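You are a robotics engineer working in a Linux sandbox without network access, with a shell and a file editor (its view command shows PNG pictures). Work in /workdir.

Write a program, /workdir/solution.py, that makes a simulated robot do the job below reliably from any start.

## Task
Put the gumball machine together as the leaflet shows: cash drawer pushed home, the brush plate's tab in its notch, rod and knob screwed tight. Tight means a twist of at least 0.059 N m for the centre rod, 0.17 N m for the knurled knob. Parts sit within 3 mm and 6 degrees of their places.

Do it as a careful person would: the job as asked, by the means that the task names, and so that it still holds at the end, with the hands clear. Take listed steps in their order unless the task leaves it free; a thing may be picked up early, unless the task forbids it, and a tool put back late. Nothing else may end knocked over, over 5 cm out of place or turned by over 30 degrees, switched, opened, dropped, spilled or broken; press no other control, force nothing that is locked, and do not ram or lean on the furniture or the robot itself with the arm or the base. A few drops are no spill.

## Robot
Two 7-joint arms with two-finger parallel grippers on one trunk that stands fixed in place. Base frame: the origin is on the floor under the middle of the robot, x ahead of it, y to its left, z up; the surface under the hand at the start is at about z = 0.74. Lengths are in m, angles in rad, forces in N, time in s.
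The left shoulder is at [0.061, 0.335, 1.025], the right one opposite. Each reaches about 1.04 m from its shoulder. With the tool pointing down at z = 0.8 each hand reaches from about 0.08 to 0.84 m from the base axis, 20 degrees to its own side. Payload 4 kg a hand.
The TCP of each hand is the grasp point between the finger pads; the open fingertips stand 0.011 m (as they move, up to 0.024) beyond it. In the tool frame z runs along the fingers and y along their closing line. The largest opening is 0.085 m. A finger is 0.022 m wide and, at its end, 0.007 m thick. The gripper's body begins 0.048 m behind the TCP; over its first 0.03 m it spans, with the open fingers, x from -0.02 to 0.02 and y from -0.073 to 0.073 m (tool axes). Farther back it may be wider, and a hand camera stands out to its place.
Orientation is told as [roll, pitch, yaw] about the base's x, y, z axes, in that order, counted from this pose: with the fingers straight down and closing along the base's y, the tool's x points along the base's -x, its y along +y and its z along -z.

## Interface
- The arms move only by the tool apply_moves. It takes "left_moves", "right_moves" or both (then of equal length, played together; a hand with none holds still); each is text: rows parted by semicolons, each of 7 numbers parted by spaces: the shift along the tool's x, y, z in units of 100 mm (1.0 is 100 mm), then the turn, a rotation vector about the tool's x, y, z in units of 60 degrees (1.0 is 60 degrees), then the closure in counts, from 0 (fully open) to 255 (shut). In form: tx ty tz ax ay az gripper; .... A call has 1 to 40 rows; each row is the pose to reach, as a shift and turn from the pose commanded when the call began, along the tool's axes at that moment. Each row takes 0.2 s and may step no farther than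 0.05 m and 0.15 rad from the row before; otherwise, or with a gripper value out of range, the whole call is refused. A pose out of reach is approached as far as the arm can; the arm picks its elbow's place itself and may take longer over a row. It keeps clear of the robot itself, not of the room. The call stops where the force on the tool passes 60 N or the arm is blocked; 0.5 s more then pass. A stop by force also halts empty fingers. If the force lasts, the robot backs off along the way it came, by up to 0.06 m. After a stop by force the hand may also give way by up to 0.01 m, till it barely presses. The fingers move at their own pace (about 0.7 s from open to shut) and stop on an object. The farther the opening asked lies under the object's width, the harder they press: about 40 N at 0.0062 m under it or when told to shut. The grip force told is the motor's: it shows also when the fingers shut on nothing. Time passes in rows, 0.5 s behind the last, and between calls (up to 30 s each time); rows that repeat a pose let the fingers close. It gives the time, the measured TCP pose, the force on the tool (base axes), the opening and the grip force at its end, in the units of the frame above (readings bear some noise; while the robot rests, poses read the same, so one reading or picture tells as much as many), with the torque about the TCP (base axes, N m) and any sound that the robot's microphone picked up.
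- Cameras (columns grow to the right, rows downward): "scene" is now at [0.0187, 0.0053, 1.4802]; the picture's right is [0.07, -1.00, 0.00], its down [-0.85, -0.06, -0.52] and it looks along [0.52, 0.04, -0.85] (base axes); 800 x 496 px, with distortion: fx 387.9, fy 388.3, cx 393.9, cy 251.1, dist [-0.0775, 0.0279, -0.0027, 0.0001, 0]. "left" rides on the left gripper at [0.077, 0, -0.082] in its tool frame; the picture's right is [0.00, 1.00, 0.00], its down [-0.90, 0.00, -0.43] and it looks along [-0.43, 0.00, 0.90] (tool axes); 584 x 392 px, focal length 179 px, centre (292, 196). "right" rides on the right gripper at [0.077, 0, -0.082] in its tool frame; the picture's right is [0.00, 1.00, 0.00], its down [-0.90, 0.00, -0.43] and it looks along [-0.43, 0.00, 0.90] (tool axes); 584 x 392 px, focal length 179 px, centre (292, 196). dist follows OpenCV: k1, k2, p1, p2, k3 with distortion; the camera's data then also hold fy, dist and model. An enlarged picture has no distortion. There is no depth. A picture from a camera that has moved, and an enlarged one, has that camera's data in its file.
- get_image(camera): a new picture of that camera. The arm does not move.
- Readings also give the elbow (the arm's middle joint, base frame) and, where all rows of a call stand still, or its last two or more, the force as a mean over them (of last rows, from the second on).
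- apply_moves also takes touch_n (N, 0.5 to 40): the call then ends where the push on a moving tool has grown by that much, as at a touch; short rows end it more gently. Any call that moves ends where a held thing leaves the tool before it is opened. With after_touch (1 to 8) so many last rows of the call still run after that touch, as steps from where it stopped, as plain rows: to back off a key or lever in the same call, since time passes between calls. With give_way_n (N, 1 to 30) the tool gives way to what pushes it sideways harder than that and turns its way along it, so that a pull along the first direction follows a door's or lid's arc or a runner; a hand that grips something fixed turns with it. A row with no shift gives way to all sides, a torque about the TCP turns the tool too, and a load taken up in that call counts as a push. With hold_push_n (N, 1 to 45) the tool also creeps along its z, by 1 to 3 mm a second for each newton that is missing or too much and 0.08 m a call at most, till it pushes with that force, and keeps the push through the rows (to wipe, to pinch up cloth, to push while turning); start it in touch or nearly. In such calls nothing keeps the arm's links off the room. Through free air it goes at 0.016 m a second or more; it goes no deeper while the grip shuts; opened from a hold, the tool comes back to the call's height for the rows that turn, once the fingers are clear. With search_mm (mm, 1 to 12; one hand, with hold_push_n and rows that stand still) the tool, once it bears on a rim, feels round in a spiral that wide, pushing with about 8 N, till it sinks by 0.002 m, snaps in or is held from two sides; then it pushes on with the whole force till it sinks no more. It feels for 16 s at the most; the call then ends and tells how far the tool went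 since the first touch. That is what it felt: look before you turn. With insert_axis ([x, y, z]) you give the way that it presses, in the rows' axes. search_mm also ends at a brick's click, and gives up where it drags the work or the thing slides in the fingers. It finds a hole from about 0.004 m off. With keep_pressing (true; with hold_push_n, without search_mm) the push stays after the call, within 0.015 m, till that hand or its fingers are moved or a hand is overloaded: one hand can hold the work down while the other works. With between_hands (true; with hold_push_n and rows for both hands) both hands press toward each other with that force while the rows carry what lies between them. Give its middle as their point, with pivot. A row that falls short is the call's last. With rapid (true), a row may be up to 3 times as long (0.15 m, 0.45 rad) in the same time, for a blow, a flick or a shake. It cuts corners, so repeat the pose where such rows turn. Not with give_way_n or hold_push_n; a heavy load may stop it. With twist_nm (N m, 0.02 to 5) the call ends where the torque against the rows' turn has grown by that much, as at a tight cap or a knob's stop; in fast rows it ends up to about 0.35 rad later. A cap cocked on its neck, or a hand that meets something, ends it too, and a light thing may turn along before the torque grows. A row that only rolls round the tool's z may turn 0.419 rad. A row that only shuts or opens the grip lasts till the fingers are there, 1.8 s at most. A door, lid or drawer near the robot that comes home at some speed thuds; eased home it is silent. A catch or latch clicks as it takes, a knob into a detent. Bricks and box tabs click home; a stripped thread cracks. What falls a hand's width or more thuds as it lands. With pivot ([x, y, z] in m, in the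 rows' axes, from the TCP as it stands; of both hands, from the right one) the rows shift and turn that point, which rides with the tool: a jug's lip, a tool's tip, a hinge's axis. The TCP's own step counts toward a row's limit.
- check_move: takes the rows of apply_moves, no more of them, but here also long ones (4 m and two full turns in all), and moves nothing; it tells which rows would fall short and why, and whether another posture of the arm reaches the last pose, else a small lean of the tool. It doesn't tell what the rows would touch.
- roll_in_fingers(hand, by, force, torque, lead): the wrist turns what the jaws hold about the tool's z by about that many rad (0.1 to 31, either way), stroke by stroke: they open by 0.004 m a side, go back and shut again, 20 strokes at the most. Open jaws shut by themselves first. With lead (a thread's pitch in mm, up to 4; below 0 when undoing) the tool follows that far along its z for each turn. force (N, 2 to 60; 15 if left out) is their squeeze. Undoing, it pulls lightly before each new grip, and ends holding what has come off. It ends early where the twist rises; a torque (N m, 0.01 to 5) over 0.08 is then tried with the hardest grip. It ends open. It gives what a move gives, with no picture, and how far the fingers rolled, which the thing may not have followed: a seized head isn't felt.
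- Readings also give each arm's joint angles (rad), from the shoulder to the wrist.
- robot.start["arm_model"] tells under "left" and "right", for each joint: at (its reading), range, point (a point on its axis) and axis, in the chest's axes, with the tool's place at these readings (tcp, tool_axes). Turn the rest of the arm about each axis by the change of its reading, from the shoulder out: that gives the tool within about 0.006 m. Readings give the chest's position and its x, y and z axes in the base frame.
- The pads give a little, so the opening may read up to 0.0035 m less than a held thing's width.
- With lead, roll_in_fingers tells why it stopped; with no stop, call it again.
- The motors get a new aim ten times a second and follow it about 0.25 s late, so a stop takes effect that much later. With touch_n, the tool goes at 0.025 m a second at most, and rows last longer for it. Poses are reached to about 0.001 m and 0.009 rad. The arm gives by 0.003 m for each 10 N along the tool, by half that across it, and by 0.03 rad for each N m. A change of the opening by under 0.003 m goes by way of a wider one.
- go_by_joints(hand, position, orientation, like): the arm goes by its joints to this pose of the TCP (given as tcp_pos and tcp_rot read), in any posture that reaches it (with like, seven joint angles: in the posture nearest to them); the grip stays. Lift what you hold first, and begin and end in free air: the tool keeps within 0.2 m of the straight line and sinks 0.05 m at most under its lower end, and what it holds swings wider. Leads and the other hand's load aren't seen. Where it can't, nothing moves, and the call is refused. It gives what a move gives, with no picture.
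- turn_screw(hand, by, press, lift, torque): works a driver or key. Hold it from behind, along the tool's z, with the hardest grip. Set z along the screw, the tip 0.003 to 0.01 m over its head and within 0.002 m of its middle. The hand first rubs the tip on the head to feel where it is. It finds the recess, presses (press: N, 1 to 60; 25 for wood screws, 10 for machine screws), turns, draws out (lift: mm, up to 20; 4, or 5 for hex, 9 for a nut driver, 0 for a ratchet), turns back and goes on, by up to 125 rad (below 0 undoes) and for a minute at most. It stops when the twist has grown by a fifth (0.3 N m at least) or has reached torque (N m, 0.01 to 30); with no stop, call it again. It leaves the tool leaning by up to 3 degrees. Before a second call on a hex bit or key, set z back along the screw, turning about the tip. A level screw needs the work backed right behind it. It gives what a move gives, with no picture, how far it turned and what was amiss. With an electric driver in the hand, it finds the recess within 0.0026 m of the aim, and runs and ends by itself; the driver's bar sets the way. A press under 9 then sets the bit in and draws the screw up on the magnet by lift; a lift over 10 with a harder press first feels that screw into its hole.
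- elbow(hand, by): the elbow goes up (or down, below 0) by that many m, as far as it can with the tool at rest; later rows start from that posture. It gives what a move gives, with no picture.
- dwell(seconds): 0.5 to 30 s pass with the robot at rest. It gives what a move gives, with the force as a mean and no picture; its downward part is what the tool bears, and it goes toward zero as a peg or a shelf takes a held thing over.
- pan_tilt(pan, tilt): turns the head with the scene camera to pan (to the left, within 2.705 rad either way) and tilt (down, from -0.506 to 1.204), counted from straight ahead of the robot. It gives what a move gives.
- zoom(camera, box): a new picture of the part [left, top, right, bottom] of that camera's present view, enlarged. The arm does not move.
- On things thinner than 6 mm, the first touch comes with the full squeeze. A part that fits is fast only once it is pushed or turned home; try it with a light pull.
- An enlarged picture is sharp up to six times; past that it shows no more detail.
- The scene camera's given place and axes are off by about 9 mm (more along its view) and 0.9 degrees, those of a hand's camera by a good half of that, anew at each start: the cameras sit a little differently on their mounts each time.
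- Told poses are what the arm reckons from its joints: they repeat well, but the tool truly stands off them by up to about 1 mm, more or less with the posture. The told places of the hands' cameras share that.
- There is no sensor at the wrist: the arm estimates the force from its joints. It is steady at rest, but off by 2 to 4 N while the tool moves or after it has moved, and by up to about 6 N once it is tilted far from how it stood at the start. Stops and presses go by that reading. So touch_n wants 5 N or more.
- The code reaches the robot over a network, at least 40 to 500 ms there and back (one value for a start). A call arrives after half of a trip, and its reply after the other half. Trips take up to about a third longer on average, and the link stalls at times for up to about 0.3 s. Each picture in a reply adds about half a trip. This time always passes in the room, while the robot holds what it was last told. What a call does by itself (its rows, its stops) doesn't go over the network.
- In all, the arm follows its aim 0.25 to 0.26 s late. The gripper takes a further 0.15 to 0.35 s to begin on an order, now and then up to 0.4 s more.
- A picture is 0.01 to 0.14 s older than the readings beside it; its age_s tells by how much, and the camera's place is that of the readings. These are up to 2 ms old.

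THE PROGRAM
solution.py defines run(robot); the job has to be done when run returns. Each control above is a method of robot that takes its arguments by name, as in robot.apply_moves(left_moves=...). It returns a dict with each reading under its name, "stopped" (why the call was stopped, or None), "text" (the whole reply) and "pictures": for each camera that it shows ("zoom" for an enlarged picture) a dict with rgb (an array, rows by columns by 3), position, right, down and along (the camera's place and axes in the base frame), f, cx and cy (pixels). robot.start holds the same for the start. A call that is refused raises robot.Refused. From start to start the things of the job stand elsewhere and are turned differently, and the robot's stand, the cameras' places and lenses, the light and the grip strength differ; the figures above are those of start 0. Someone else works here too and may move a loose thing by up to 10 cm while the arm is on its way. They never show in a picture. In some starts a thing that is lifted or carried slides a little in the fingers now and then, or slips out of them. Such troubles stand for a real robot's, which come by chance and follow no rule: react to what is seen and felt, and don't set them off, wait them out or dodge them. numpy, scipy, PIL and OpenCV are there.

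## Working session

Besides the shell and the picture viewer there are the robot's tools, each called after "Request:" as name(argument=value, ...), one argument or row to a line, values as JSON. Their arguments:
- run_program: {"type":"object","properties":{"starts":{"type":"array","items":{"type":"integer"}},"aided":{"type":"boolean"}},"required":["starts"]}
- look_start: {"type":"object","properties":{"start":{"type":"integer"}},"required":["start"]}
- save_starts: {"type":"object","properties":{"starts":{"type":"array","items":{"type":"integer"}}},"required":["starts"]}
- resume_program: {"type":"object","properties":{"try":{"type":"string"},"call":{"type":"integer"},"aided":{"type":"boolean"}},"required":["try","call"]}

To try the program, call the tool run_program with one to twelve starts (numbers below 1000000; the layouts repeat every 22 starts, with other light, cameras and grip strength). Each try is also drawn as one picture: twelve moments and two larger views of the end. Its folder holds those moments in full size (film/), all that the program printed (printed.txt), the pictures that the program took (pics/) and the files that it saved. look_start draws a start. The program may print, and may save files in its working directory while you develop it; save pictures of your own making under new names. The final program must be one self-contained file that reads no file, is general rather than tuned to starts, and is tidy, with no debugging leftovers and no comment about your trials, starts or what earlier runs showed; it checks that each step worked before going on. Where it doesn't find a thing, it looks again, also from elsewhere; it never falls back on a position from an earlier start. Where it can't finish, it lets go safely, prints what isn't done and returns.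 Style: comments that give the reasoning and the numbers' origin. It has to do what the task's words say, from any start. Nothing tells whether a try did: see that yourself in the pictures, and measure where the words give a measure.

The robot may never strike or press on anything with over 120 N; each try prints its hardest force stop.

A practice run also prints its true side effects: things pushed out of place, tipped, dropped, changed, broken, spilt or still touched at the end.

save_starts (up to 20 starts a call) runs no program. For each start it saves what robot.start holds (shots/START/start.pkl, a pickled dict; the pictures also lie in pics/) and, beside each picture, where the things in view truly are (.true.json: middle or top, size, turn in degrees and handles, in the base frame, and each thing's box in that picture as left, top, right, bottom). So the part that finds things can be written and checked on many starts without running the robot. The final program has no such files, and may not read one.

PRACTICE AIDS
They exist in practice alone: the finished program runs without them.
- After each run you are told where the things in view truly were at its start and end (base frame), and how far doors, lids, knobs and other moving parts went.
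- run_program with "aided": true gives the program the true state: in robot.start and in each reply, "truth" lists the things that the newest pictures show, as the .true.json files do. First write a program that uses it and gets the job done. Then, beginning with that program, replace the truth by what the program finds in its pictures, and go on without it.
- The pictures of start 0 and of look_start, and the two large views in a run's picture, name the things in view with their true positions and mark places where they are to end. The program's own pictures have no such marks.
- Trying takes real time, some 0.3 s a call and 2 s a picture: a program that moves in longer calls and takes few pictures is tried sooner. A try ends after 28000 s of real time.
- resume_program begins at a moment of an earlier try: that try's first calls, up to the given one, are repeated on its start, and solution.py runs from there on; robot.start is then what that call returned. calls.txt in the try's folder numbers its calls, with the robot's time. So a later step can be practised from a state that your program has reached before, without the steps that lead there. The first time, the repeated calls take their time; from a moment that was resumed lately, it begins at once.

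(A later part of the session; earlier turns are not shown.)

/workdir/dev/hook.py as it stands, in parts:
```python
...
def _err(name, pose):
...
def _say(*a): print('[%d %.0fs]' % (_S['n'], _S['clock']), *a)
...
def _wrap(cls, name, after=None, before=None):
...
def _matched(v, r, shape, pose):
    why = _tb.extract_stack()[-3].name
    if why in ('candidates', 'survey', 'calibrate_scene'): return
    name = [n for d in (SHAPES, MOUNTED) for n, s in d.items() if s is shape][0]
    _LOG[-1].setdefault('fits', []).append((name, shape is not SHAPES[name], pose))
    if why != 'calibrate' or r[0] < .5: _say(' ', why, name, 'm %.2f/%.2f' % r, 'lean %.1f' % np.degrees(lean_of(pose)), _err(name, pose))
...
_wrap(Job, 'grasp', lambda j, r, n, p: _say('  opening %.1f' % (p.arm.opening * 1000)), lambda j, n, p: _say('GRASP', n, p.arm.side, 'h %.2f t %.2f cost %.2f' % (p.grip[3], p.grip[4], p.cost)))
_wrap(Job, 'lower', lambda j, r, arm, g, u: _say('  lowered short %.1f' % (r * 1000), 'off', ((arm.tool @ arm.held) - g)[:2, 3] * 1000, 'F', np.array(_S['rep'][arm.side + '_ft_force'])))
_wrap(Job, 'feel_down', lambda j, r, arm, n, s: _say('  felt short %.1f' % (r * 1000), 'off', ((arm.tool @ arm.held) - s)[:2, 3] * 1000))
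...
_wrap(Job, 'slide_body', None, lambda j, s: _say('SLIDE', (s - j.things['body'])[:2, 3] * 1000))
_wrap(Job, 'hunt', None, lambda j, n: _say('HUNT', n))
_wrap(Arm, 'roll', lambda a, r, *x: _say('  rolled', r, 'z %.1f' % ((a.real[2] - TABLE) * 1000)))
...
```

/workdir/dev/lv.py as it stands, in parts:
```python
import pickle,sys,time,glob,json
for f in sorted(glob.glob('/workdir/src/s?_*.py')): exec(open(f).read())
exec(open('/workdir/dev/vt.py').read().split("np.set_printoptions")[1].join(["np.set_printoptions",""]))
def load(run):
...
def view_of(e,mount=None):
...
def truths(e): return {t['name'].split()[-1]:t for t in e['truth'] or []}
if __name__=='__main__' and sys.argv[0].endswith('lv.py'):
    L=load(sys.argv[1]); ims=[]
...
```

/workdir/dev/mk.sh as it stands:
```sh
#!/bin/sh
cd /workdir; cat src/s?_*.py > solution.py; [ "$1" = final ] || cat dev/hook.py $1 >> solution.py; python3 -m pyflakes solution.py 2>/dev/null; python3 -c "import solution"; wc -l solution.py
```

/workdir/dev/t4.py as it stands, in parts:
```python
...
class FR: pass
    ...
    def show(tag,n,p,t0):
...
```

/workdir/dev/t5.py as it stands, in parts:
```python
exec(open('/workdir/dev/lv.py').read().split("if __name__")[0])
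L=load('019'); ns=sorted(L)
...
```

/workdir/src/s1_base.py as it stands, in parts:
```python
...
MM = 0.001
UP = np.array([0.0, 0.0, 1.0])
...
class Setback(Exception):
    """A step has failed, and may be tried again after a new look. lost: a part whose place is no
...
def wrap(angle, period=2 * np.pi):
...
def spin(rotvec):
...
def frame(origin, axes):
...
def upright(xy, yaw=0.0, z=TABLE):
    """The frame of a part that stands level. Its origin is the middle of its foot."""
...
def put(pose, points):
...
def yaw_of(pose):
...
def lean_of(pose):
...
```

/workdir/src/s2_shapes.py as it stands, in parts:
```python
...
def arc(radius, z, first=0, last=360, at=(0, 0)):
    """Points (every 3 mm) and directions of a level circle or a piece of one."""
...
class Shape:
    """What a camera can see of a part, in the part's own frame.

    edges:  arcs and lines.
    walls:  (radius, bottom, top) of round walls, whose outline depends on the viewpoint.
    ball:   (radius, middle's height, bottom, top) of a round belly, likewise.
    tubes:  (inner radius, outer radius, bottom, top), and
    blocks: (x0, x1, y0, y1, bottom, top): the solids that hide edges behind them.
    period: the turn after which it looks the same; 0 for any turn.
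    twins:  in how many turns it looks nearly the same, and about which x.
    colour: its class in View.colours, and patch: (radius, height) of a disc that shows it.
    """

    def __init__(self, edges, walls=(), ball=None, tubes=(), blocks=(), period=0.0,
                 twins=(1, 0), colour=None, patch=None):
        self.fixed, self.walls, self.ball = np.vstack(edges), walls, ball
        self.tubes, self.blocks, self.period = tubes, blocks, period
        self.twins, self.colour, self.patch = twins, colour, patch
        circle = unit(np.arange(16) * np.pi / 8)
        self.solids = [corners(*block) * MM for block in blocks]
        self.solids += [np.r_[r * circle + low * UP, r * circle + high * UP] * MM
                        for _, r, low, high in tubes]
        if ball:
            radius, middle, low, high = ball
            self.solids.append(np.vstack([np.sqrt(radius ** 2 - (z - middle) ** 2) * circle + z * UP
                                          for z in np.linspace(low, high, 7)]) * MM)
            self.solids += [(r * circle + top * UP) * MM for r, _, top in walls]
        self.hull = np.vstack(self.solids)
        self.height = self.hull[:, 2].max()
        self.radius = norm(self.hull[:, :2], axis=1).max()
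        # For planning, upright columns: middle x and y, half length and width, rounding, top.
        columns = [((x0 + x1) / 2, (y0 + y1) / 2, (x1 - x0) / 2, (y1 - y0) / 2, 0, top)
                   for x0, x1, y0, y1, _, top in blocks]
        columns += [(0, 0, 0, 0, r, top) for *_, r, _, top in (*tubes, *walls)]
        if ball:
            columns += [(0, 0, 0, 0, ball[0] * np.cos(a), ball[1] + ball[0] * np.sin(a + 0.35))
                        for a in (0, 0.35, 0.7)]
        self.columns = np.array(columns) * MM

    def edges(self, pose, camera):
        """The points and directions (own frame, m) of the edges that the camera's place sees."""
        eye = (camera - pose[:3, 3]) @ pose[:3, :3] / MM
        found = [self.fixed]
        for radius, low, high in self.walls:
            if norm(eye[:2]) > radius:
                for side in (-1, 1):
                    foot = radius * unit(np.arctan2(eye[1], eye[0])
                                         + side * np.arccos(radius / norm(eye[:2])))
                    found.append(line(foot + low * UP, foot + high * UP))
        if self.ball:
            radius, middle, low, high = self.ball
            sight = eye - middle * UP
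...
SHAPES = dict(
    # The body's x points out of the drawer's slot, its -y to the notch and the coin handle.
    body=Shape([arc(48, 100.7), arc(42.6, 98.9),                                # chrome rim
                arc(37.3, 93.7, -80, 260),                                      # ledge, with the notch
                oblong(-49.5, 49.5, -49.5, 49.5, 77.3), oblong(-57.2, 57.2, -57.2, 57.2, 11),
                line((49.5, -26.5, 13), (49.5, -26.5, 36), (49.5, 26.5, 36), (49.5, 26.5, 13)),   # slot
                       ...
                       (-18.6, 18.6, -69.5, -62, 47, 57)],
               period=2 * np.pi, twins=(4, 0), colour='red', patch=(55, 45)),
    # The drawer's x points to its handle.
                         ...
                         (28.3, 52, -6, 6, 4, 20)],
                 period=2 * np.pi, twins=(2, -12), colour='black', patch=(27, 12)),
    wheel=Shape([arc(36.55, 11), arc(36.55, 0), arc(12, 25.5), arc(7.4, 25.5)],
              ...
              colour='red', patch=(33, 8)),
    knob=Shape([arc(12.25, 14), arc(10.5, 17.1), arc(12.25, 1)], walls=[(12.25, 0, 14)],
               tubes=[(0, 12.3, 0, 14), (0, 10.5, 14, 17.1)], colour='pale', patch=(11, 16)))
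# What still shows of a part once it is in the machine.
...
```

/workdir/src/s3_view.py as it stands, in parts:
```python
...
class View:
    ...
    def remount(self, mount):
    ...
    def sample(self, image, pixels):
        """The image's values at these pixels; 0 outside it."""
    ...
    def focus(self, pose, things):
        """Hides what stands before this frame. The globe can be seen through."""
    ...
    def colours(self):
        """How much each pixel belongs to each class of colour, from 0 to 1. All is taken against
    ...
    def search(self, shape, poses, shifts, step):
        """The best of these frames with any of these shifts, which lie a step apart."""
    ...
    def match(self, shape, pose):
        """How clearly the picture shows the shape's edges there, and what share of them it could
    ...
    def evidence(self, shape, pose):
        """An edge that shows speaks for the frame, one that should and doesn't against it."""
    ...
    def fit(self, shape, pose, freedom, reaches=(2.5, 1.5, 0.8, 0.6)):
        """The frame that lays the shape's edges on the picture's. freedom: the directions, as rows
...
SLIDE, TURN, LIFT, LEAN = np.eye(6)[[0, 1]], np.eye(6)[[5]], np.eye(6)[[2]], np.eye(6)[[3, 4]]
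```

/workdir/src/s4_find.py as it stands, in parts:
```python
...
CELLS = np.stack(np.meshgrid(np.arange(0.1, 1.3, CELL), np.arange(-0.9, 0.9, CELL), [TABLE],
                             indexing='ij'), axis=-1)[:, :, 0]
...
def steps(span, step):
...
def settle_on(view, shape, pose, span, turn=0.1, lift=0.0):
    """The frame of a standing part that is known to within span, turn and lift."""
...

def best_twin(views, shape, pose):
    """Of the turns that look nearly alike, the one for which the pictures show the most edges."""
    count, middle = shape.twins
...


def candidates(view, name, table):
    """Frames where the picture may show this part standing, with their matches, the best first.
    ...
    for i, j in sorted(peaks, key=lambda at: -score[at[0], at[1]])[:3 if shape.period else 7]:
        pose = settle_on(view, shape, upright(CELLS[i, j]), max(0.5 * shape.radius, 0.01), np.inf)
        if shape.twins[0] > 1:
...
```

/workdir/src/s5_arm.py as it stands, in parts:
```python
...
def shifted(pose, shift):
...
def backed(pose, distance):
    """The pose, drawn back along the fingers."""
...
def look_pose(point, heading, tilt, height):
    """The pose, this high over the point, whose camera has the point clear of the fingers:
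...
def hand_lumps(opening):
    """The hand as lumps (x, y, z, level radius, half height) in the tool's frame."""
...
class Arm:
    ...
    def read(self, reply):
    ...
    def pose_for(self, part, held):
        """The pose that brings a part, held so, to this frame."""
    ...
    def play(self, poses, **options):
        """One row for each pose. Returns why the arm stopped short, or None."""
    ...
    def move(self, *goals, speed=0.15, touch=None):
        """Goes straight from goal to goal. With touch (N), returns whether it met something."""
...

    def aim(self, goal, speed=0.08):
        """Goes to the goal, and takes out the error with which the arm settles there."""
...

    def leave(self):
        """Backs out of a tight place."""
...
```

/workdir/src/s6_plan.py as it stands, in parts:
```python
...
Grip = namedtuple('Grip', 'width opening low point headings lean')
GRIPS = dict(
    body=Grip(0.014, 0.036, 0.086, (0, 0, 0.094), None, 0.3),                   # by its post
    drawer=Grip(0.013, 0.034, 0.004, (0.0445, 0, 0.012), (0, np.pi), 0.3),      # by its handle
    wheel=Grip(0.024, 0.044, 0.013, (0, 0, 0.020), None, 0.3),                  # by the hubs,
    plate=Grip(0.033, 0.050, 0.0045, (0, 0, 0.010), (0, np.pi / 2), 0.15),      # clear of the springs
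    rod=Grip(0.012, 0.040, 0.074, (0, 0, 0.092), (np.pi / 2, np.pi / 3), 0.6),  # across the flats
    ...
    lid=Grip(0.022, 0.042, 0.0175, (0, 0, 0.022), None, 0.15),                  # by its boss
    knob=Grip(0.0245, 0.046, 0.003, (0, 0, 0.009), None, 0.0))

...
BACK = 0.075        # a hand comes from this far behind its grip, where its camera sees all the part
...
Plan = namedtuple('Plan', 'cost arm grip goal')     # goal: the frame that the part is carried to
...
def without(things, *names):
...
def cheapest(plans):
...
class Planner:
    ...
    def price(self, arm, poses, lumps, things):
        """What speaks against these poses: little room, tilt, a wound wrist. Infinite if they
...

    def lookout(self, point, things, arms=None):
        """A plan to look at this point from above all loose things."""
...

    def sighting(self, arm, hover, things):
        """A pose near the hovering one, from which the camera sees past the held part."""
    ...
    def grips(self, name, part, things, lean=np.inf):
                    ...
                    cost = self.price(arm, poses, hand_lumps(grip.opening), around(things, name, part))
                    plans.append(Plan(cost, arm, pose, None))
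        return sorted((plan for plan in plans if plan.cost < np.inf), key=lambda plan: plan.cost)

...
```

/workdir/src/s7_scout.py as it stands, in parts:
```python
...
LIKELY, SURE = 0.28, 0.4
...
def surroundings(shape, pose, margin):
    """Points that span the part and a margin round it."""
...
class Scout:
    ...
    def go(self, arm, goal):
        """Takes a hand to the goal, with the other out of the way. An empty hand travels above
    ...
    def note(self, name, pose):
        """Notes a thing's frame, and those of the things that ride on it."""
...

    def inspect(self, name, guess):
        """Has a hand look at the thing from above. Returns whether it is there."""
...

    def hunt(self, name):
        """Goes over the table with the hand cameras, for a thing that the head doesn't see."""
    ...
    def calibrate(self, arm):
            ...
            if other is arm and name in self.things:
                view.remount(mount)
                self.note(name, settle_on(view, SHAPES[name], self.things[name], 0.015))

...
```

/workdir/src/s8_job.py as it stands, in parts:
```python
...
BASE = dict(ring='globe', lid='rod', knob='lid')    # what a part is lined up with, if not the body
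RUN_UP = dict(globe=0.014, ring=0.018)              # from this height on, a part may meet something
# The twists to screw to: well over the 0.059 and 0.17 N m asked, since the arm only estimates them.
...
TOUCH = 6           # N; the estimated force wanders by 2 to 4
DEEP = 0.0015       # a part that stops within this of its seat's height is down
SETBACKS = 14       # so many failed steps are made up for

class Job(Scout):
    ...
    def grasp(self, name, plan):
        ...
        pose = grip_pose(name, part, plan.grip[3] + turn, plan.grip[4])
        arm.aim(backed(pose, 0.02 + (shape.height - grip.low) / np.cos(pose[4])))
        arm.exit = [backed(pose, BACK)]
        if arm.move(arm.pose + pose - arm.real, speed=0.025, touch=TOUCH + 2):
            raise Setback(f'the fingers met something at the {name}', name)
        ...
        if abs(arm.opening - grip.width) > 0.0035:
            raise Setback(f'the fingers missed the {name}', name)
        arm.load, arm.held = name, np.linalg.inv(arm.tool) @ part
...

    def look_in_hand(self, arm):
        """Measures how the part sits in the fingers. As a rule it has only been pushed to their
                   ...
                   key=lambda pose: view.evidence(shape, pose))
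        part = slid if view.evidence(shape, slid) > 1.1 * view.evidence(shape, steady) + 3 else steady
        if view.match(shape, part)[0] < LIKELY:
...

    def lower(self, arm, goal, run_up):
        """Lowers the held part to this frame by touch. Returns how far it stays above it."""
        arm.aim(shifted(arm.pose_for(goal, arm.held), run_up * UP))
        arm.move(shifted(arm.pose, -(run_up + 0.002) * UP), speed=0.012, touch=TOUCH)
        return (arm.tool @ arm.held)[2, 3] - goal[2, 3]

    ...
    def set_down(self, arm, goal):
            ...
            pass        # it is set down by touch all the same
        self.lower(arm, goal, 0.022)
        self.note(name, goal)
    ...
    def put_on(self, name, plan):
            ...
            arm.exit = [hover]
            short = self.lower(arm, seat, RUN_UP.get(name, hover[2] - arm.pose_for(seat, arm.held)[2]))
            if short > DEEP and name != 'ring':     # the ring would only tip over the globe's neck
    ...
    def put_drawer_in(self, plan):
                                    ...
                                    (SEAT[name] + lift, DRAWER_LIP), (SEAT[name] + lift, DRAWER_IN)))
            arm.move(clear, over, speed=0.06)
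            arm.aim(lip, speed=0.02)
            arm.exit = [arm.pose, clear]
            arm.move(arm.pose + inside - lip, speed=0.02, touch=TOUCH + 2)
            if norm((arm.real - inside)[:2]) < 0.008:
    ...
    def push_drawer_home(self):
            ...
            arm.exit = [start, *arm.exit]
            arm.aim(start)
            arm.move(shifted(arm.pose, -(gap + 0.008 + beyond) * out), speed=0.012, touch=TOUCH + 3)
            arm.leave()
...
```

```bash
cd /workdir; cat > dev/ed.py <<'EOF'
import glob
def sub(a,b,cnt=1):
    hits=[f for f in sorted(glob.glob('/workdir/src/s?_*.py')) if a in open(f).read()]
    n=sum(open(f).read().count(a) for f in hits)
    assert n>=1 and (cnt==0 or n==cnt),(n,a)
    for f in hits:
        s=open(f).read(); open(f,'w').write(s.replace(a,b))
def cut(a,b,new):
    """replace from a up to (not including) b"""
    hits=[f for f in sorted(glob.glob('/workdir/src/s?_*.py')) if a in open(f).read()]
    assert len(hits)==1,(hits,a); s=open(hits[0]).read(); assert s.count(a)==1,a; i=s.index(a); j=s.index(b,i+1) if b else len(s)
    open(hits[0],'w').write(s[:i]+new+s[j:])
EOF
python3 - <<'EOF'
exec(open('/workdir/dev/ed.py').read())
sub("""    knob=Shape([arc(12.25, 14), arc(10.5, 17.1), arc(12.25, 1)], walls=[(12.25, 0, 14)],
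               tubes=[(0, 12.3, 0, 14), (0, 10.5, 14, 17.1)],""","""    knob=Shape([arc(12.28, 4.1), arc(12.28, 14.1), arc(10.45, 16.9)], walls=[(12.28, 4.1, 14.1)],
               tubes=[(0, 12.3, 0, 14.1), (0, 10.5, 14.1, 16.9)],""")
sub("    twins:  in how many turns it looks nearly the same, and about which x.\n","    flip:   the x about which it looks nearly the same after half a turn, if any.\n")
sub("twins=(1, 0), colour=None","flip=None, colour=None")
sub("self.twins, self.colour, self.patch = twins, colour, patch","self.flip, self.colour, self.patch = flip, colour, patch")
sub("twins=(4, 0), ","")
sub("twins=(2, -12)","flip=-12")
cut("def best_twin(","def candidates(",'''def locate(view, shape, guess, span, lift=0.0):
    """The frame of a standing part whose turn is unknown."""
    pose = settle_on(view, shape, guess, span, np.inf)
    poses = [pose]
    if shape.flip:
        poses.append(pose @ upright((2 * shape.flip * MM, 0), np.pi, 0))
    if shape.flip or lift:
        poses = [settle_on(view, shape, pose, 0.005, lift=lift) for pose in poses]
    return max(poses, key=lambda pose: view.evidence(shape, pose))


''')
cut("        pose = settle_on(view, shape, upright(CELLS[i, j])","        found.append(","        pose = locate(view, shape, upright(CELLS[i, j]), max(0.5 * shape.radius, 0.01))\n")
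cut("    def inspect(self","    def hunt(",'''    def close_up(self, plan, name, guess):
        """Looks at a thing as planned. Returns the view, and the frame that it shows, or None."""
        shape, span = SHAPES[name], 0.012 + self.doubt
        self.go(plan.arm, plan.grip)
        view = plan.arm.view(surroundings(shape, guess, span))
        view.focus(guess, without(self.things, name))
        # Till a camera's mount is measured, its height is off as well.
        pose = locate(view, shape, guess, span, 0.012 * (not plan.arm.calibrated))
        return view, pose if view.match(shape, pose)[0] > SURE else None

    def inspect(self, name, guess):
        """Has a hand look at the thing from above. Returns whether it is there."""
        plan = self.planner.lookout(put(guess, SHAPES[name].height * UP), self.things)
        view, pose = self.close_up(plan, name, guess) if plan else (None, None)
        if pose is not None:
            pose = upright(pose[:2, 3], yaw_of(pose), guess[2, 3])
            pose = self.face(pose) if name == 'body' else pose
        if pose is None:
            self.mistaken.append((name, guess))
            return False
        self.note(name, pose)
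        self.close_ups[name] = (plan.arm, view)
        return True

    def face(self, body):
        """The body's frame with its four sides told apart, by looks across its corners: all
        sides are red but the one with the coin plate. None if that doesn't show."""
        sides = [upright(body[:2, 3], yaw_of(body) + i * np.pi / 2) for i in range(4)]
        plate = np.array(list(product(steps(0.02, 0.004), [-0.051], 0.055 + steps(0.014, 0.002))))
        red = {}
        for i in (0, 2, 1, 3):
            plan = self.planner.lookout(put(body, 0.06 * UP), self.things, side=yaw_of(sides[i]) - np.pi / 4)
            view, seen = self.close_up(plan, 'body', body) if plan else (None, None)
            if seen is None:
                continue
            for side in (i, (i + 1) % 4):
                pixels = view.pixels(put(frame(seen[:3, 3], sides[side][:3, :3]), plate))
                shown = view.sample(1 - view.hidden, pixels) > 0
                if shown.mean() > 0.5:
                    red[side] = view.sample(view.colours['red'], pixels)[shown].mean()
            others = [side for side in range(4) if red.get(side, 0) < 0.6]
            bare = [side for side in others if side in red]
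            if len(bare) == 1 or len(others) == 1:
                return sides[(bare or others)[0]]
        return None

''')
cut("    def lookout(self","    def sighting(",'''    def lookout(self, point, things, arms=None, side=None):
        """A plan to look at this point from above all loose things; with side, half a radian
        aslant from that direction."""
        plans = []
        for arm in arms or self.arms:
            azimuth = arm.azimuth(point)
            if side is None:
                stances = product(azimuth + np.array([0, 0.7, -0.7]), (0.25, 0.5, 0.7, 0.9))
            else:
                stances = ((azimuth + wrap(side + np.pi - azimuth), 0.77), (azimuth + wrap(side - azimuth), -0.23))
            for (heading, tilt), z in product(stances, (0.94, 1.03)):
                pose = look_pose(point, heading, tilt, max(z - point[2], 0.1))
                cost = self.price(arm, [pose], hand_lumps(0.085), things) + z
                plans.append(Plan(cost + 0.1 * np.allclose(arm.pose, arm.parking), arm, pose, None))
        return cheapest(plan for plan in plans if plan.cost < np.inf)

''')
sub("""                view.remount(mount)
                self.note(name, settle_on(view, SHAPES[name], self.things[name], 0.015))""","""                view.remount(mount)
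                self.note(name, settle_on(view, SHAPES[name], self.things[name], 0.015))""")
cut("    def aim(self","    def leave(","")
sub("""        arm.aim(backed(pose, 0.02 + (shape.height - grip.low) / np.cos(pose[4])))
        arm.exit = [backed(pose, BACK)]
        if arm.move(arm.pose + pose - arm.real, speed=0.025, touch=TOUCH + 2):""","""        arm.move(backed(pose, min(0.012 + (shape.height - grip.low) / np.cos(pose[4]), BACK)), speed=0.1)
        arm.exit = [backed(pose, BACK)]
        if arm.move(pose, speed=0.025, touch=TOUCH + 2):""")
sub("""        arm.aim(shifted(arm.pose_for(goal, arm.held), run_up * UP))
        arm.move(shifted(arm.pose, -(run_up + 0.002) * UP), speed=0.012, touch=TOUCH)
""","""        end = arm.pose_for(goal, arm.held)
        if arm.pose[2] - end[2] < run_up + MM or not arm.move(shifted(end, run_up * UP), touch=TOUCH + 2):
            arm.move(shifted(end, -0.002 * UP), speed=0.012, touch=TOUCH)
""")
sub("RUN_UP.get(name, hover[2] - arm.pose_for(seat, arm.held)[2])","RUN_UP.get(name, np.inf)")
sub("RUN_UP = dict(globe=0.014, ring=0.018)              # from this height on, a part may meet something","RUN_UP = dict(globe=0.014, ring=0.018)              # these two come down far before they can touch")
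sub("""        self.lower(arm, goal, 0.022)""","""        arm.move(shifted(arm.pose_for(goal, arm.held), 0.022 * UP), speed=0.08)
        self.lower(arm, goal)""")
sub("def lower(self, arm, goal, run_up):","def lower(self, arm, goal, run_up=np.inf):")
sub("""            arm.move(clear, over, speed=0.06)
            arm.aim(lip, speed=0.02)
            arm.exit = [arm.pose, clear]
            arm.move(arm.pose + inside - lip, speed=0.02, touch=TOUCH + 2)""","""            arm.move(clear, over, speed=0.06)
            arm.move(lip, speed=0.02)
            arm.exit = [lip, clear]
            arm.move(inside, speed=0.02, touch=TOUCH + 2)""")
sub("""            arm.aim(start)
            arm.move(shifted(arm.pose, -(gap + 0.008 + beyond) * out), speed=0.012, touch=TOUCH + 3)""","""            arm.move(shifted(end, -beyond * out), speed=0.012, touch=TOUCH + 3)""")
sub("raise Setback(f'the fingers missed the {name}', name)","raise Setback(f'the fingers shut to {arm.opening / MM:.0f} mm at the {name}', name)")
sub("""                    plans.append(Plan(cost, arm, pose, None))
        return sorted(""","""                    # With a finger between its springs, the plate has little play.
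                    cost += 0.7 * (name == 'plate' and abs(wrap(heading - yaw_of(part), np.pi)) < 0.1)
                    plans.append(Plan(cost, arm, pose, None))
        return sorted(""")
sub("knob=Grip(0.0245, 0.046, 0.003,","knob=Grip(0.0245, 0.046, 0.004,")
s=open('/workdir/dev/hook.py').read()
s='\n'.join(l for l in s.split('\n') if "'aim'" not in l)
s=s.replace("lambda j, r, arm, g, u: _say('  lowered","lambda j, r, arm, g, *u: _say('  lowered").replace("'calibrate_scene'): return","'calibrate_scene', 'locate'): return")
s=s.replace("_wrap(Job, 'hunt'","_wrap(Job, 'face', lambda j, r, b: _say('  face', None if r is None else _err('body', r)))\n_wrap(Job, 'hunt'")
open('/workdir/dev/hook.py','w').write(s)
EOF
cat > dev/t7.py <<'EOF'
exec(open('/workdir/dev/lv.py').read().split("if __name__")[0])
class A: pass
for run in sys.argv[1:]:
  L=load(run)
  for n,e in L.items():
    if e.get('why')!='look_in_hand': continue
    v,pic=view_of(e); name=e['load']; shape=SHAPES[name]; tool=e['tool']; before=tool@e['held']; forward,across,down=tool[:3,:3].T
    level=np.r_[SLIDE,TURN[:shape.period>0]]; steady=v.fit(shape,before,level)
    pads=put(before,np.array(GRIPS[name].point))
    turned=[frame(pads,spin(a*across))@frame(-pads,np.eye(3))@before for a in steps(.5,.05)]
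    shifts=np.array([x*forward+z*down for x,z in product(steps(.012,.0015),repeat=2)])
    slid=max((v.fit(shape,s,np.r_[level,LIFT,[np.r_[0,0,0,across]]]) for s in (steady,v.search(shape,turned,shifts,.0015))),key=lambda p:v.evidence(shape,p))
    f=lambda T:'e%.0f m%.2f d%s l%.1f'%(v.evidence(shape,T),v.match(shape,T)[0],((T-before)[:3,3]@tool[:3,:3]*1000).round(1),np.degrees(lean_of(T)))
    print(n,name,'steady',f(steady),'| slid',f(slid))
EOF
python3 dev/t7.py 019 | head -16; dev/mk.sh
```

```text
113 drawer steady e81 m0.83 d[-0.  -0.3 -0. ] l0.3 | slid e92 m0.87 d[ 0.1 -0.2  0.5] l0.4
154 wheel steady e46 m0.68 d[ 0.4 -0.3  0. ] l0.3 | slid e52 m0.73 d[ 0.2 -0.3  0.5] l0.4
198 plate steady e58 m0.68 d[0.3 0.6 0. ] l0.1 | slid e62 m0.71 d[-0.1  0.7  0.5] l0.1
224 rod steady e43 m0.65 d[ 0.1  0.3 -0. ] l0.2 | slid e46 m0.69 d[-1.1  0.2  2.8] l0.8
254 globe steady e62 m0.61 d[-0.1 -0.2  0. ] l0.2 | slid e63 m0.62 d[ 0.  -0.2 -0.3] l0.2
280 ring steady e81 m0.74 d[-0.1 -0.3 -0. ] l0.3 | slid e81 m0.74 d[-0.2 -0.3  0.1] l0.3
306 lid steady e56 m0.78 d[ 0.1  0.6 -0. ] l0.1 | slid e62 m0.84 d[-0.3  0.7 -0.3] l1.8
331 knob steady e15 m0.56 d[ 0.2 -0.2  0. ] l0.3 | slid e15 m0.57 d[-0.2 -0.2  0.5] l0.1
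352 knob steady e11 m0.48 d[-0.2  0.2  0. ] l0.2 | slid e11 m0.49 d[-0.4  0.2  0.1] l0.4
355 knob steady e10 m0.45 d[0.1 0.  0. ] l0.2 | slid e16 m0.60 d[ 4.6 -0.  -3.6] l5.2
376 knob steady e11 m0.51 d[-0.1  0.1  0. ] l0.1 | slid e11 m0.51 d[-0.1  0.1 -0.1] l0.5
379 knob steady e11 m0.49 d[0.1 0.  0. ] l0.2 | slid e16 m0.61 d[ 4.9 -0.  -4. ] l4.6
403 knob steady e13 m0.54 d[-0.1 -0.4 -0. ] l0.2 | slid e13 m0.55 d[-0.2 -0.4  0. ] l0.5
406 knob steady e11 m0.49 d[ 0.1 -0.   0. ] l0.2 | slid e16 m0.63 d[ 5.  -0.  -4.2] l4.8
430 knob steady e13 m0.55 d[0. 0. 0.] l0.1 | slid e13 m0.56 d[-0.1  0.   0.1] l0.3
433 knob steady e10 m0.47 d[ 0.2 -0.1  0. ] l0.2 | slid e16 m0.63 d[ 4.9 -0.  -4. ] l4.7
1839 solution.py
```

```bash
cd /workdir; python3 - <<'EOF'
exec(open('/workdir/dev/ed.py').read())
sub("1.1 * view.evidence(shape, steady) + 3","1.15 * view.evidence(shape, steady) + 2")
sub("SETBACKS = 14","SETBACKS = 5")
EOF
dev/mk.sh
```

```text
1839 solution.py
```

Request:
run_program(
  starts=[0,1,7,10],
  aided=true,
)

```text
start 0: the program ran to its end; ended at 1242 s after 429 calls; force stops 0; side effects: none; picture: runs/020_start0/film.png
truly, at the start (base frame, m): gumball machine body middle [0.649, 0.014, 0.797], turned 161.0 degrees; cash drawer middle [0.473, -0.191, 0.752], turned -130.0 degrees; dispensing wheel middle [0.516, 0.016, 0.753], turned -88.0 degrees; brush plate middle [0.476, 0.242, 0.747], turned 79.0 degrees; machine globe middle [0.61, 0.256, 0.796], turned 8.0 degrees; top ring middle [0.412, 0.029, 0.746], turned -136.0 degrees; machine lid middle [0.542, -0.306, 0.753], turned -93.0 degrees; centre rod middle [0.658, -0.124, 0.819], turned -93.0 degrees; knurled knob middle [0.751, -0.27, 0.749], turned 4.0 degrees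; peg block middle [0.658, -0.124, 0.753], turned -93.0 degrees; gumball refill carton middle [0.88, -0.315, 0.89], turned -91.0 degrees
truly, at the end (base frame, m): gumball machine body middle [0.595, 0.014, 0.797], turned 160.0 degrees; cash drawer middle [0.473, -0.191, 0.752], turned -130.0 degrees; dispensing wheel middle [0.461, 0.121, 0.753], turned -81.0 degrees; brush plate middle [0.476, 0.242, 0.747], turned 79.0 degrees; machine globe middle [0.61, 0.256, 0.796], turned 8.0 degrees; top ring middle [0.412, 0.029, 0.746], turned -136.0 degrees; machine lid middle [0.542, -0.306, 0.753], turned -93.0 degrees; centre rod middle [0.658, -0.124, 0.819], turned -93.0 degrees; knurled knob middle [0.751, -0.27, 0.749], turned 4.0 degrees; gumball refill carton middle [0.88, -0.315, 0.89], turned -91.0 degrees; toffee carton middle [0.88, 0.425, 0.89], turned -93.0 degrees
ody m 0.61/1.00 lean 0.0 err [-0.6 -0.2  0. ] y1.1 tt0
[133 382s]   face None
Trying again: the body has not arrived.
[135 390s] HUNT body
Trying again: the body is not to be found.
[180 510s]   close_up body m 0.69/1.00 lean 0.0 err [-0.8 -0.5  0. ] y0.8 tt0
[184 524s]   close_up body m 0.58/1.00 lean 0.0 err [-0.8  0.3  0. ] y0.2 tt0
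[188 538s]   close_up body m 0.57/1.00 lean 0.0 err [ 0.2 -0.5  0. ] y-179.0 tt0
[192 555s]   close_up body m 0.59/1.00 lean 0.0 err [-0.9  0.1  0. ] y89.4 tt0
[196 569s]   close_up body m 0.59/1.00 lean 0.0 err [-0.5 -0.2  0. ] y-88.7 tt0
[196 569s]   face None
[196 569s] HUNT body
[236 671s]   close_up body m 0.17/1.00 lean 0.0 err [ -2.5 -13.7   0. ] y-15.5 tt0
Trying again: the body is not to be found.
[244 695s]   close_up body m 0.65/1.00 lean 0.0 err [-0.7 -0.2  0. ] y0.8 tt0
[248 710s]   close_up body m 0.56/1.00 lean 0.0 err [-0.7  0.2  0. ] y0.2 tt0
[252 724s]   close_up body m 0.58/1.00 lean 0.0 err [-0.1 -0.6  0. ] y-178.7 tt0
[256 740s]   close_up body m 0.56/1.00 lean 0.0 err [-1.   0.1  0. ] y90.8 tt0
[260 754s]   close_up body m 0.60/1.00 lean 0.0 err [-0.5 -0.2  0. ] y1.1 tt0
[260 754s]   face None
[260 754s] HUNT body
Trying again: the body is not to be found.
[305 875s]   close_up body m 0.67/1.00 lean 0.0 err [-0.8 -0.3  0. ] y0.9 tt0
[309 889s]   close_up body m 0.57/1.00 lean 0.0 err [-0.7  0.2  0. ] y0.2 tt0
[313 903s]   close_up body m 0.58/1.00 lean 0.0 err [-0.  -0.7  0. ] y-179.1 tt0
[317 920s]   close_up body m 0.63/1.00 lean 0.0 err [-0.8  0.2  0. ] y179.7 tt0
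[321 934s]   close_up body m 0.60/1.00 lean 0.0 err [-0.2 -0.3  0. ] y-88.7 tt0
[321 934s]   face None
[321 934s] HUNT body
[361 1038s]   close_up body m 0.30/1.00 lean 0.0 err [-3.  -5.9  0. ] y0.3 tt0
Trying again: the body is not to be found.
[369 1062s]   close_up body m 0.69/1.00 lean 0.0 err [-0.5 -0.1  0. ] y0.8 tt0
[373 1077s]   close_up body m 0.53/1.00 lean 0.0 err [-0.8 -0.   0. ] y0.1 tt0
[377 1091s]   close_up body m 0.58/1.00 lean 0.0 err [ 0.2 -0.6  0. ] y179.8 tt0
[381 1108s]   close_up body m 0.60/1.00 lean 0.0 err [-0.6  0.5  0. ] y179.5 tt0
[385 1122s]   close_up body m 0.59/1.00 lean 0.0 err [-0.2 -0.3  0. ] y1.1 tt0
[385 1122s]   face None
[385 1122s] HUNT body
[425 1226s]   close_up body m 0.07/1.00 lean 0.0 err [ -7.2 -26.7   0. ] y-40.7 tt0
Trying again: the body is not to be found.
Giving up: too many steps have failed. Not done: drawer, wheel, plate, rod, globe, ring, lid, knob.
[429 1242s] END real 1434s cpu 130s

start 1: the program ran to its end; ended at 365 s after 168 calls; force stops 0; side effects: none; picture: runs/020_start1/film.png
truly, at the start (base frame, m): gumball machine body middle [0.656, 0.186, 0.797], turned 36.0 degrees; cash drawer middle [0.794, -0.173, 0.752], turned 28.0 degrees; dispensing wheel middle [0.82, 0.109, 0.753], turned -153.0 degrees; brush plate middle [0.539, 0.417, 0.747], turned -106.0 degrees; machine globe middle [0.704, 0.433, 0.796], turned -161.0 degrees; top ring middle [0.494, -0.059, 0.746], turned -124.0 degrees; machine lid middle [0.564, -0.193, 0.753], turned 100.0 degrees; centre rod middle [0.658, -0.033, 0.819], turned -120.0 degrees; knurled knob middle [0.496, -0.136, 0.749], turned 2.0 degrees; peg block middle [0.658, -0.033, 0.753], turned -120.0 degrees
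truly, at the end (base frame, m): gumball machine body middle [0.656, 0.186, 0.797], turned 36.0 degrees; cash drawer middle [0.831, -0.157, 0.752], turned 28.0 degrees; dispensing wheel middle [0.82, 0.109, 0.753], turned -153.0 degrees; brush plate middle [0.539, 0.417, 0.747], turned -106.0 degrees; machine globe middle [0.704, 0.433, 0.796], turned -161.0 degrees; top ring middle [0.494, -0.059, 0.746], turned -124.0 degrees; machine lid middle [0.564, -0.193, 0.753], turned 100.0 degrees; centre rod middle [0.658, -0.033, 0.819], turned -120.0 degrees; knurled knob middle [0.496, -0.136, 0.749], turned 2.0 degrees; gumball refill carton middle [0.93, -0.265, 0.89], turned -91.0 degrees
wer m 0.74/1.00 lean 0.0 err [0.5 0.4 0. ] y0.3 tt0
[107 253s] ASIDE drawer
[107 253s] GRASP drawer right h 0.49 t 0.45 cost 2.29
[111 260s]   grasp drawer m 0.76/0.79 lean 0.0 err [0.7 0.3 0. ] y0.2 tt0
[113 263s]   ! apply_moves stopped in row 6 (right hand): the force on the tool changed by as much as was asked; the commanded pose now lies on the row's line, as far along as the tool got []
Trying again: the fingers met something at the drawer.
[120 277s]   close_up drawer m 0.77/1.00 lean 0.0 err [0.  0.6 0. ] y0.5 tt0
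[120 277s] ASIDE drawer
[120 277s] GRASP drawer right h 0.50 t 0.45 cost 2.34
[124 283s]   grasp drawer m 0.76/0.82 lean 0.0 err [0.5 0.4 0. ] y0.4 tt0
[126 287s]   ! apply_moves stopped in row 7 (right hand): the force on the tool changed by as much as was asked; the commanded pose now lies on the row's line, as far along as the tool got []
Trying again: the fingers met something at the drawer.
[133 301s]   close_up drawer m 0.75/1.00 lean 0.0 err [1.1 0.4 0. ] y-0.2 tt0
[133 301s] ASIDE drawer
[133 301s] GRASP drawer right h 0.48 t 0.60 cost 2.60
[137 307s]   grasp drawer m 0.81/0.69 lean 0.0 err [0.9 0.3 0. ] y-0.3 tt0
[139 310s]   ! apply_moves stopped in row 7 (right hand): the force on the tool changed by as much as was asked; the commanded pose now lies on the row's line, as far along as the tool got []
Trying again: the fingers met something at the drawer.
[146 324s]   close_up drawer m 0.76/1.00 lean 0.0 err [ 0.7 -0.2  0. ] y-0.2 tt0
[146 324s] ASIDE drawer
[146 324s] GRASP drawer right h 0.48 t 0.60 cost 3.03
[150 331s]   grasp drawer m 0.78/0.64 lean 0.0 err [ 0.5 -0.2  0. ] y-0.2 tt0
[152 334s]   ! apply_moves stopped in row 7 (right hand): the force on the tool changed by as much as was asked; the commanded pose now lies on the row's line, as far along as the tool got []
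Trying again: the fingers met something at the drawer.
[159 348s]   close_up drawer m 0.76/1.00 lean 0.0 err [0.4 0.4 0. ] y-0.2 tt0
[159 348s] ASIDE drawer
[159 348s] GRASP drawer right h 0.49 t 0.60 cost 3.22
[163 355s]   grasp drawer m 0.78/0.65 lean 0.0 err [0.5 0.2 0. ] y-0.2 tt0
[165 358s]   ! apply_moves stopped in row 7 (right hand): the force on the tool changed by as much as was asked; the commanded pose now lies on the row's line, as far along as the tool got []
Trying again: the fingers met something at the drawer.
Giving up: too many steps have failed. Not done: drawer, wheel, plate, rod, globe, ring, lid, knob.
[168 365s] END real 391s cpu 34s

start 7: the program ran to its end; ended at 564 s after 259 calls; force stops 0; side effects: none; picture: runs/020_start7/film.png
truly, at the start (base frame, m): gumball machine body middle [0.684, 0.108, 0.797], turned -165.0 degrees; cash drawer middle [0.526, -0.26, 0.752], turned -168.0 degrees; dispensing wheel middle [0.573, 0.243, 0.753], turned -96.0 degrees; brush plate middle [0.759, 0.365, 0.747], turned -161.0 degrees; machine globe middle [0.842, 0.196, 0.796], turned 93.0 degrees; top ring middle [0.501, 0.073, 0.746], turned -71.0 degrees; machine lid middle [0.676, -0.243, 0.753], turned -135.0 degrees; centre rod middle [0.821, -0.032, 0.819], turned -101.0 degrees; knurled knob middle [0.577, -0.04, 0.749], turned -1.0 degrees
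truly, at the end (base frame, m): gumball machine body middle [0.628, 0.054, 0.797], turned -165.0 degrees; cash drawer middle [0.606, 0.042, 0.764], turned -165.0 degrees; dispensing wheel middle [0.63, 0.048, 0.831], turned -113.0 degrees; brush plate middle [0.629, 0.051, 0.836], turned -164.0 degrees; machine globe middle [0.842, 0.196, 0.796], turned 93.0 degrees; top ring middle [0.502, 0.14, 0.746], turned -64.0 degrees; machine lid middle [0.676, -0.243, 0.753], turned -135.0 degrees; centre rod middle [0.821, -0.032, 0.819], turned -101.0 degrees; knurled knob middle [0.577, -0.04, 0.749], turned -1.0 degrees; gumball refill carton middle [0.93, -0.265, 0.89], turned -91.0 degrees
t hand): the force on the tool changed by as much as was asked; the commanded pose now lies on the row's line, as far along as the tool got []
[209 458s]   lowered short 2.0 off [ 0.5 -0.7] F [-1.1  0.1  1.2]
[211 469s]   ! apply_moves stopped in row 2 (left hand): it sank and bears again, or is held from two sides; the commanded pose is now the measured one []
[211 469s]   felt short 1.9 off [ 1.3 -0.2]
[215 473s]   look_in_hand plate m 0.50/0.69 lean 0.1 err [-0.3 -0.8  1. ] y-17.3 tt3
[217 475s]   sight body m 0.68/0.80 lean 0.0 err [-0.7 -0.1  0. ] y0.3 tt0
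[219 480s]   lowered short 1.9 off [ 0.7 -0. ] F [-1.9  1.1  5.1]
[221 494s]   ! apply_moves stopped in row 2 (left hand): it sank and bears again, or is held from two sides; the commanded pose is now the measured one []
[221 494s]   felt short 2.0 off [-0.8 -0.9]
Trying again: the plate does not go down.
[225 501s]   look_in_hand plate m 0.72/0.64 lean 5.5 err [-0.8 -0.6  4.6] y-19.6 tt6
[227 505s]   lowered short 1.1 off [1.3 0. ] F [-0.2  0.8  3.8]
[231 513s] GRASP plate left h -1.23 t 0.00 cost 0.12
[235 520s]   grasp plate m 0.77/1.00 lean 0.0 err [-0.9 -0.7  0. ] y-5.7 tt0
[238 525s]   opening 32.8
[242 531s]   look_in_hand plate m 0.63/0.69 lean 0.2 err [-1.4  0.4  0.5] y-3.5 tt0
[244 532s]   sight body m 0.68/0.81 lean 0.0 err [-0.9  0.1  0. ] y0.3 tt0
[246 538s]   ! apply_moves stopped in row 15 (left hand): the force on the tool changed by as much as was asked; the commanded pose now lies on the row's line, as far along as the tool got []
[246 538s]   lowered short 2.9 off [-0.3 -0.6] F [-0.8  1.2 -0.3]
[247 542s]   felt short 0.2 off [0.4 0.3]
[251 546s]   check plate m 0.56/1.00 lean 0.0 err [-1.   0.2  0. ] y0.0 tt0
[253 551s] GRASP rod right h 0.85 t 0.45 cost 0.91
[257 559s]   grasp rod m -0.04/1.00 lean 0.0 err [-7.7  2.9  0. ] y-1.3 tt0
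Trying again: the rod is no longer where it was.
Traceback (most recent call last):
  File "solution.py", line 1836, in run
    try: _run(_Robot(robot))
         ~~~~^^^^^^^^^^^^^^^
  File "solution.py", line 1766, in run
    job.work()
    ~~~~~~~~^^
  File "solution.py", line 1751, in work
    self.step()
    ~~~~~~~~~^^
  File "solution.py", line 1730, in step
    self.mount(ORDER[len(self.done)])
    ~~~~~~~~~~^^^^^^^^^^^^^^^^^^^^^^^
  File "solution.py", line 1698, in mount
    plan = self.planner.direct(name, self.things[name], self.things)
                                     ~~~~~~~~~~~^^^^^^
KeyError: 'rod'

[259 564s] END real 834s cpu 37s

start 10: the program ran to its end; ended at 338 s after 145 calls; force stops 2, the hardest at 65 N; side effects: gm body is still touched; gm drawer is still touched; picture: runs/020_start10/film.png
truly, at the start (base frame, m): gumball machine body middle [0.661, -0.055, 0.797], turned 38.0 degrees; cash drawer middle [0.445, -0.314, 0.752], turned 66.0 degrees; dispensing wheel middle [0.68, 0.111, 0.753], turned 69.0 degrees; brush plate middle [0.832, 0.214, 0.747], turned 22.0 degrees; machine globe middle [0.914, -0.014, 0.796], turned 120.0 degrees; top ring middle [0.745, -0.201, 0.746], turned -24.0 degrees; machine lid middle [0.534, -0.129, 0.753], turned 52.0 degrees; centre rod middle [0.567, -0.257, 0.819], turned -100.0 degrees; knurled knob middle [0.585, 0.027, 0.749], turned 91.0 degrees; peg block middle [0.567, -0.257, 0.753], turned -100.0 degrees; gumball refill carton middle [0.612, -0.562, 0.89], turned -136.0 degrees; gumball refill carton middle [0.612, -0.562, 0.79], turned -132.0 degrees
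truly, at the end (base frame, m): gumball machine body middle [0.454, -0.184, 0.797], turned 38.0 degrees; cash drawer middle [0.45, -0.317, 0.823], turned 70.0 degrees; dispensing wheel middle [0.68, 0.111, 0.753], turned 69.0 degrees; brush plate middle [0.832, 0.214, 0.747], turned 22.0 degrees; machine globe middle [0.914, -0.014, 0.796], turned 120.0 degrees; top ring middle [0.745, -0.201, 0.746], turned -24.0 degrees; machine lid middle [0.342, -0.202, 0.753], turned 43.0 degrees; centre rod middle [0.567, -0.257, 0.819], turned -100.0 degrees; knurled knob middle [0.585, 0.027, 0.749], turned 91.0 degrees; peg block middle [0.567, -0.257, 0.753], turned -100.0 degrees; gumball refill carton middle [0.612, -0.562, 0.79], turned -132.0 degrees; gumball refill carton middle [0.612, -0.562, 0.89], turned -136.0 degrees; gumball refill carton middle [0.697, -0.647, 0.79], turned -132.0 degrees; gumball refill carton middle [0.697, -0.647, 0.89], turned -136.0 degrees
d
[87 220s] GRASP lid left h -0.78 t 0.00 cost 0.14
[91 232s]   grasp lid m 0.84/1.00 lean 0.0 err [-0.2  0.6  0. ] tt0
[94 237s]   opening 21.5
[98 241s]   look_in_hand lid m 0.80/0.77 lean 0.2 err [ 0.8  0.4 -0.2] tt0
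[100 246s]   ! apply_moves stopped in row 11 (left hand): the force on the tool changed by as much as was asked; the commanded pose now lies on the row's line, as far along as the tool got []
[100 246s]   lowered short 0.1 off [-0.1 -0.5] F [0.4 1.6 4.6]
[104 255s] SLIDE [-100.  -60.]
[104 255s] GRASP body right h 0.45 t 0.00 cost 0.00
[108 264s]   grasp body m 0.65/0.96 lean 0.0 err [-0.2  0.6  0. ] y0.1 tt0
[111 269s]   opening 14.1
[117 280s]   close_up body m 0.69/1.00 lean 0.0 err [-0.  1.  0.] y-0.2 tt0
[120 286s]   close_up body m 0.64/1.00 lean 0.0 err [-0.2  0.5  0. ] y-0.8 tt0
[120 286s]   face err [-0.  1.  0.] y-0.2 tt0
[123 293s] GRASP drawer right h 1.15 t 0.15 cost 0.98
[127 303s]   grasp drawer m 0.66/0.93 lean 0.0 err [1.  1.4 0. ] y-0.2 tt0
[130 308s]   opening 14.1
[134 319s]   look_in_hand drawer m 0.64/0.11 lean 18.4 err [11.7  8.3 -3.1] y-1.5 tt0
[136 321s]   sight body m 0.00/0.00 lean 0.0 err [-6. -5.  0.] y-3.4 tt0
Trying again: the machine is no longer where it was.
[139 330s]   look_in_hand drawer m 0.63/0.17 lean 25.2 err [  5.   12.6 -10.5] y-2.1 tt19
Trying again: the right arm was stopped: the arm fell short.
[141 333s]   ! apply_moves stopped in row 2 (right hand): the force on the tool passed its limit at 65 N (the readings are from after the stop); the commanded pose is now the measured one []
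Trying again: the right arm was stopped: stopped in row 2 (right hand): the force on the tool passed its limit at 65 N (the readings are from after the stop); the commanded pose is now the measured one.
Trying again: the right arm was stopped: the arm fell short.
Trying again: the right arm was stopped: the arm fell short.
[144 337s]   ! apply_moves stopped in row 2 (right hand): the force on the tool passed its limit at 62 N (the readings are from after the stop); the commanded pose is now the measured one []
Trying again: the right arm was stopped: stopped in row 2 (right hand): the force on the tool passed its limit at 62 N (the readings are from after the stop); the commanded pose is now the measured one.
Giving up: too many steps have failed. Not done: drawer, wheel, plate, rod, globe, ring, lid, knob.
The hands could not be cleared: the right arm was stopped: the arm fell short.
[145 338s] END real 374s cpu 33s
```

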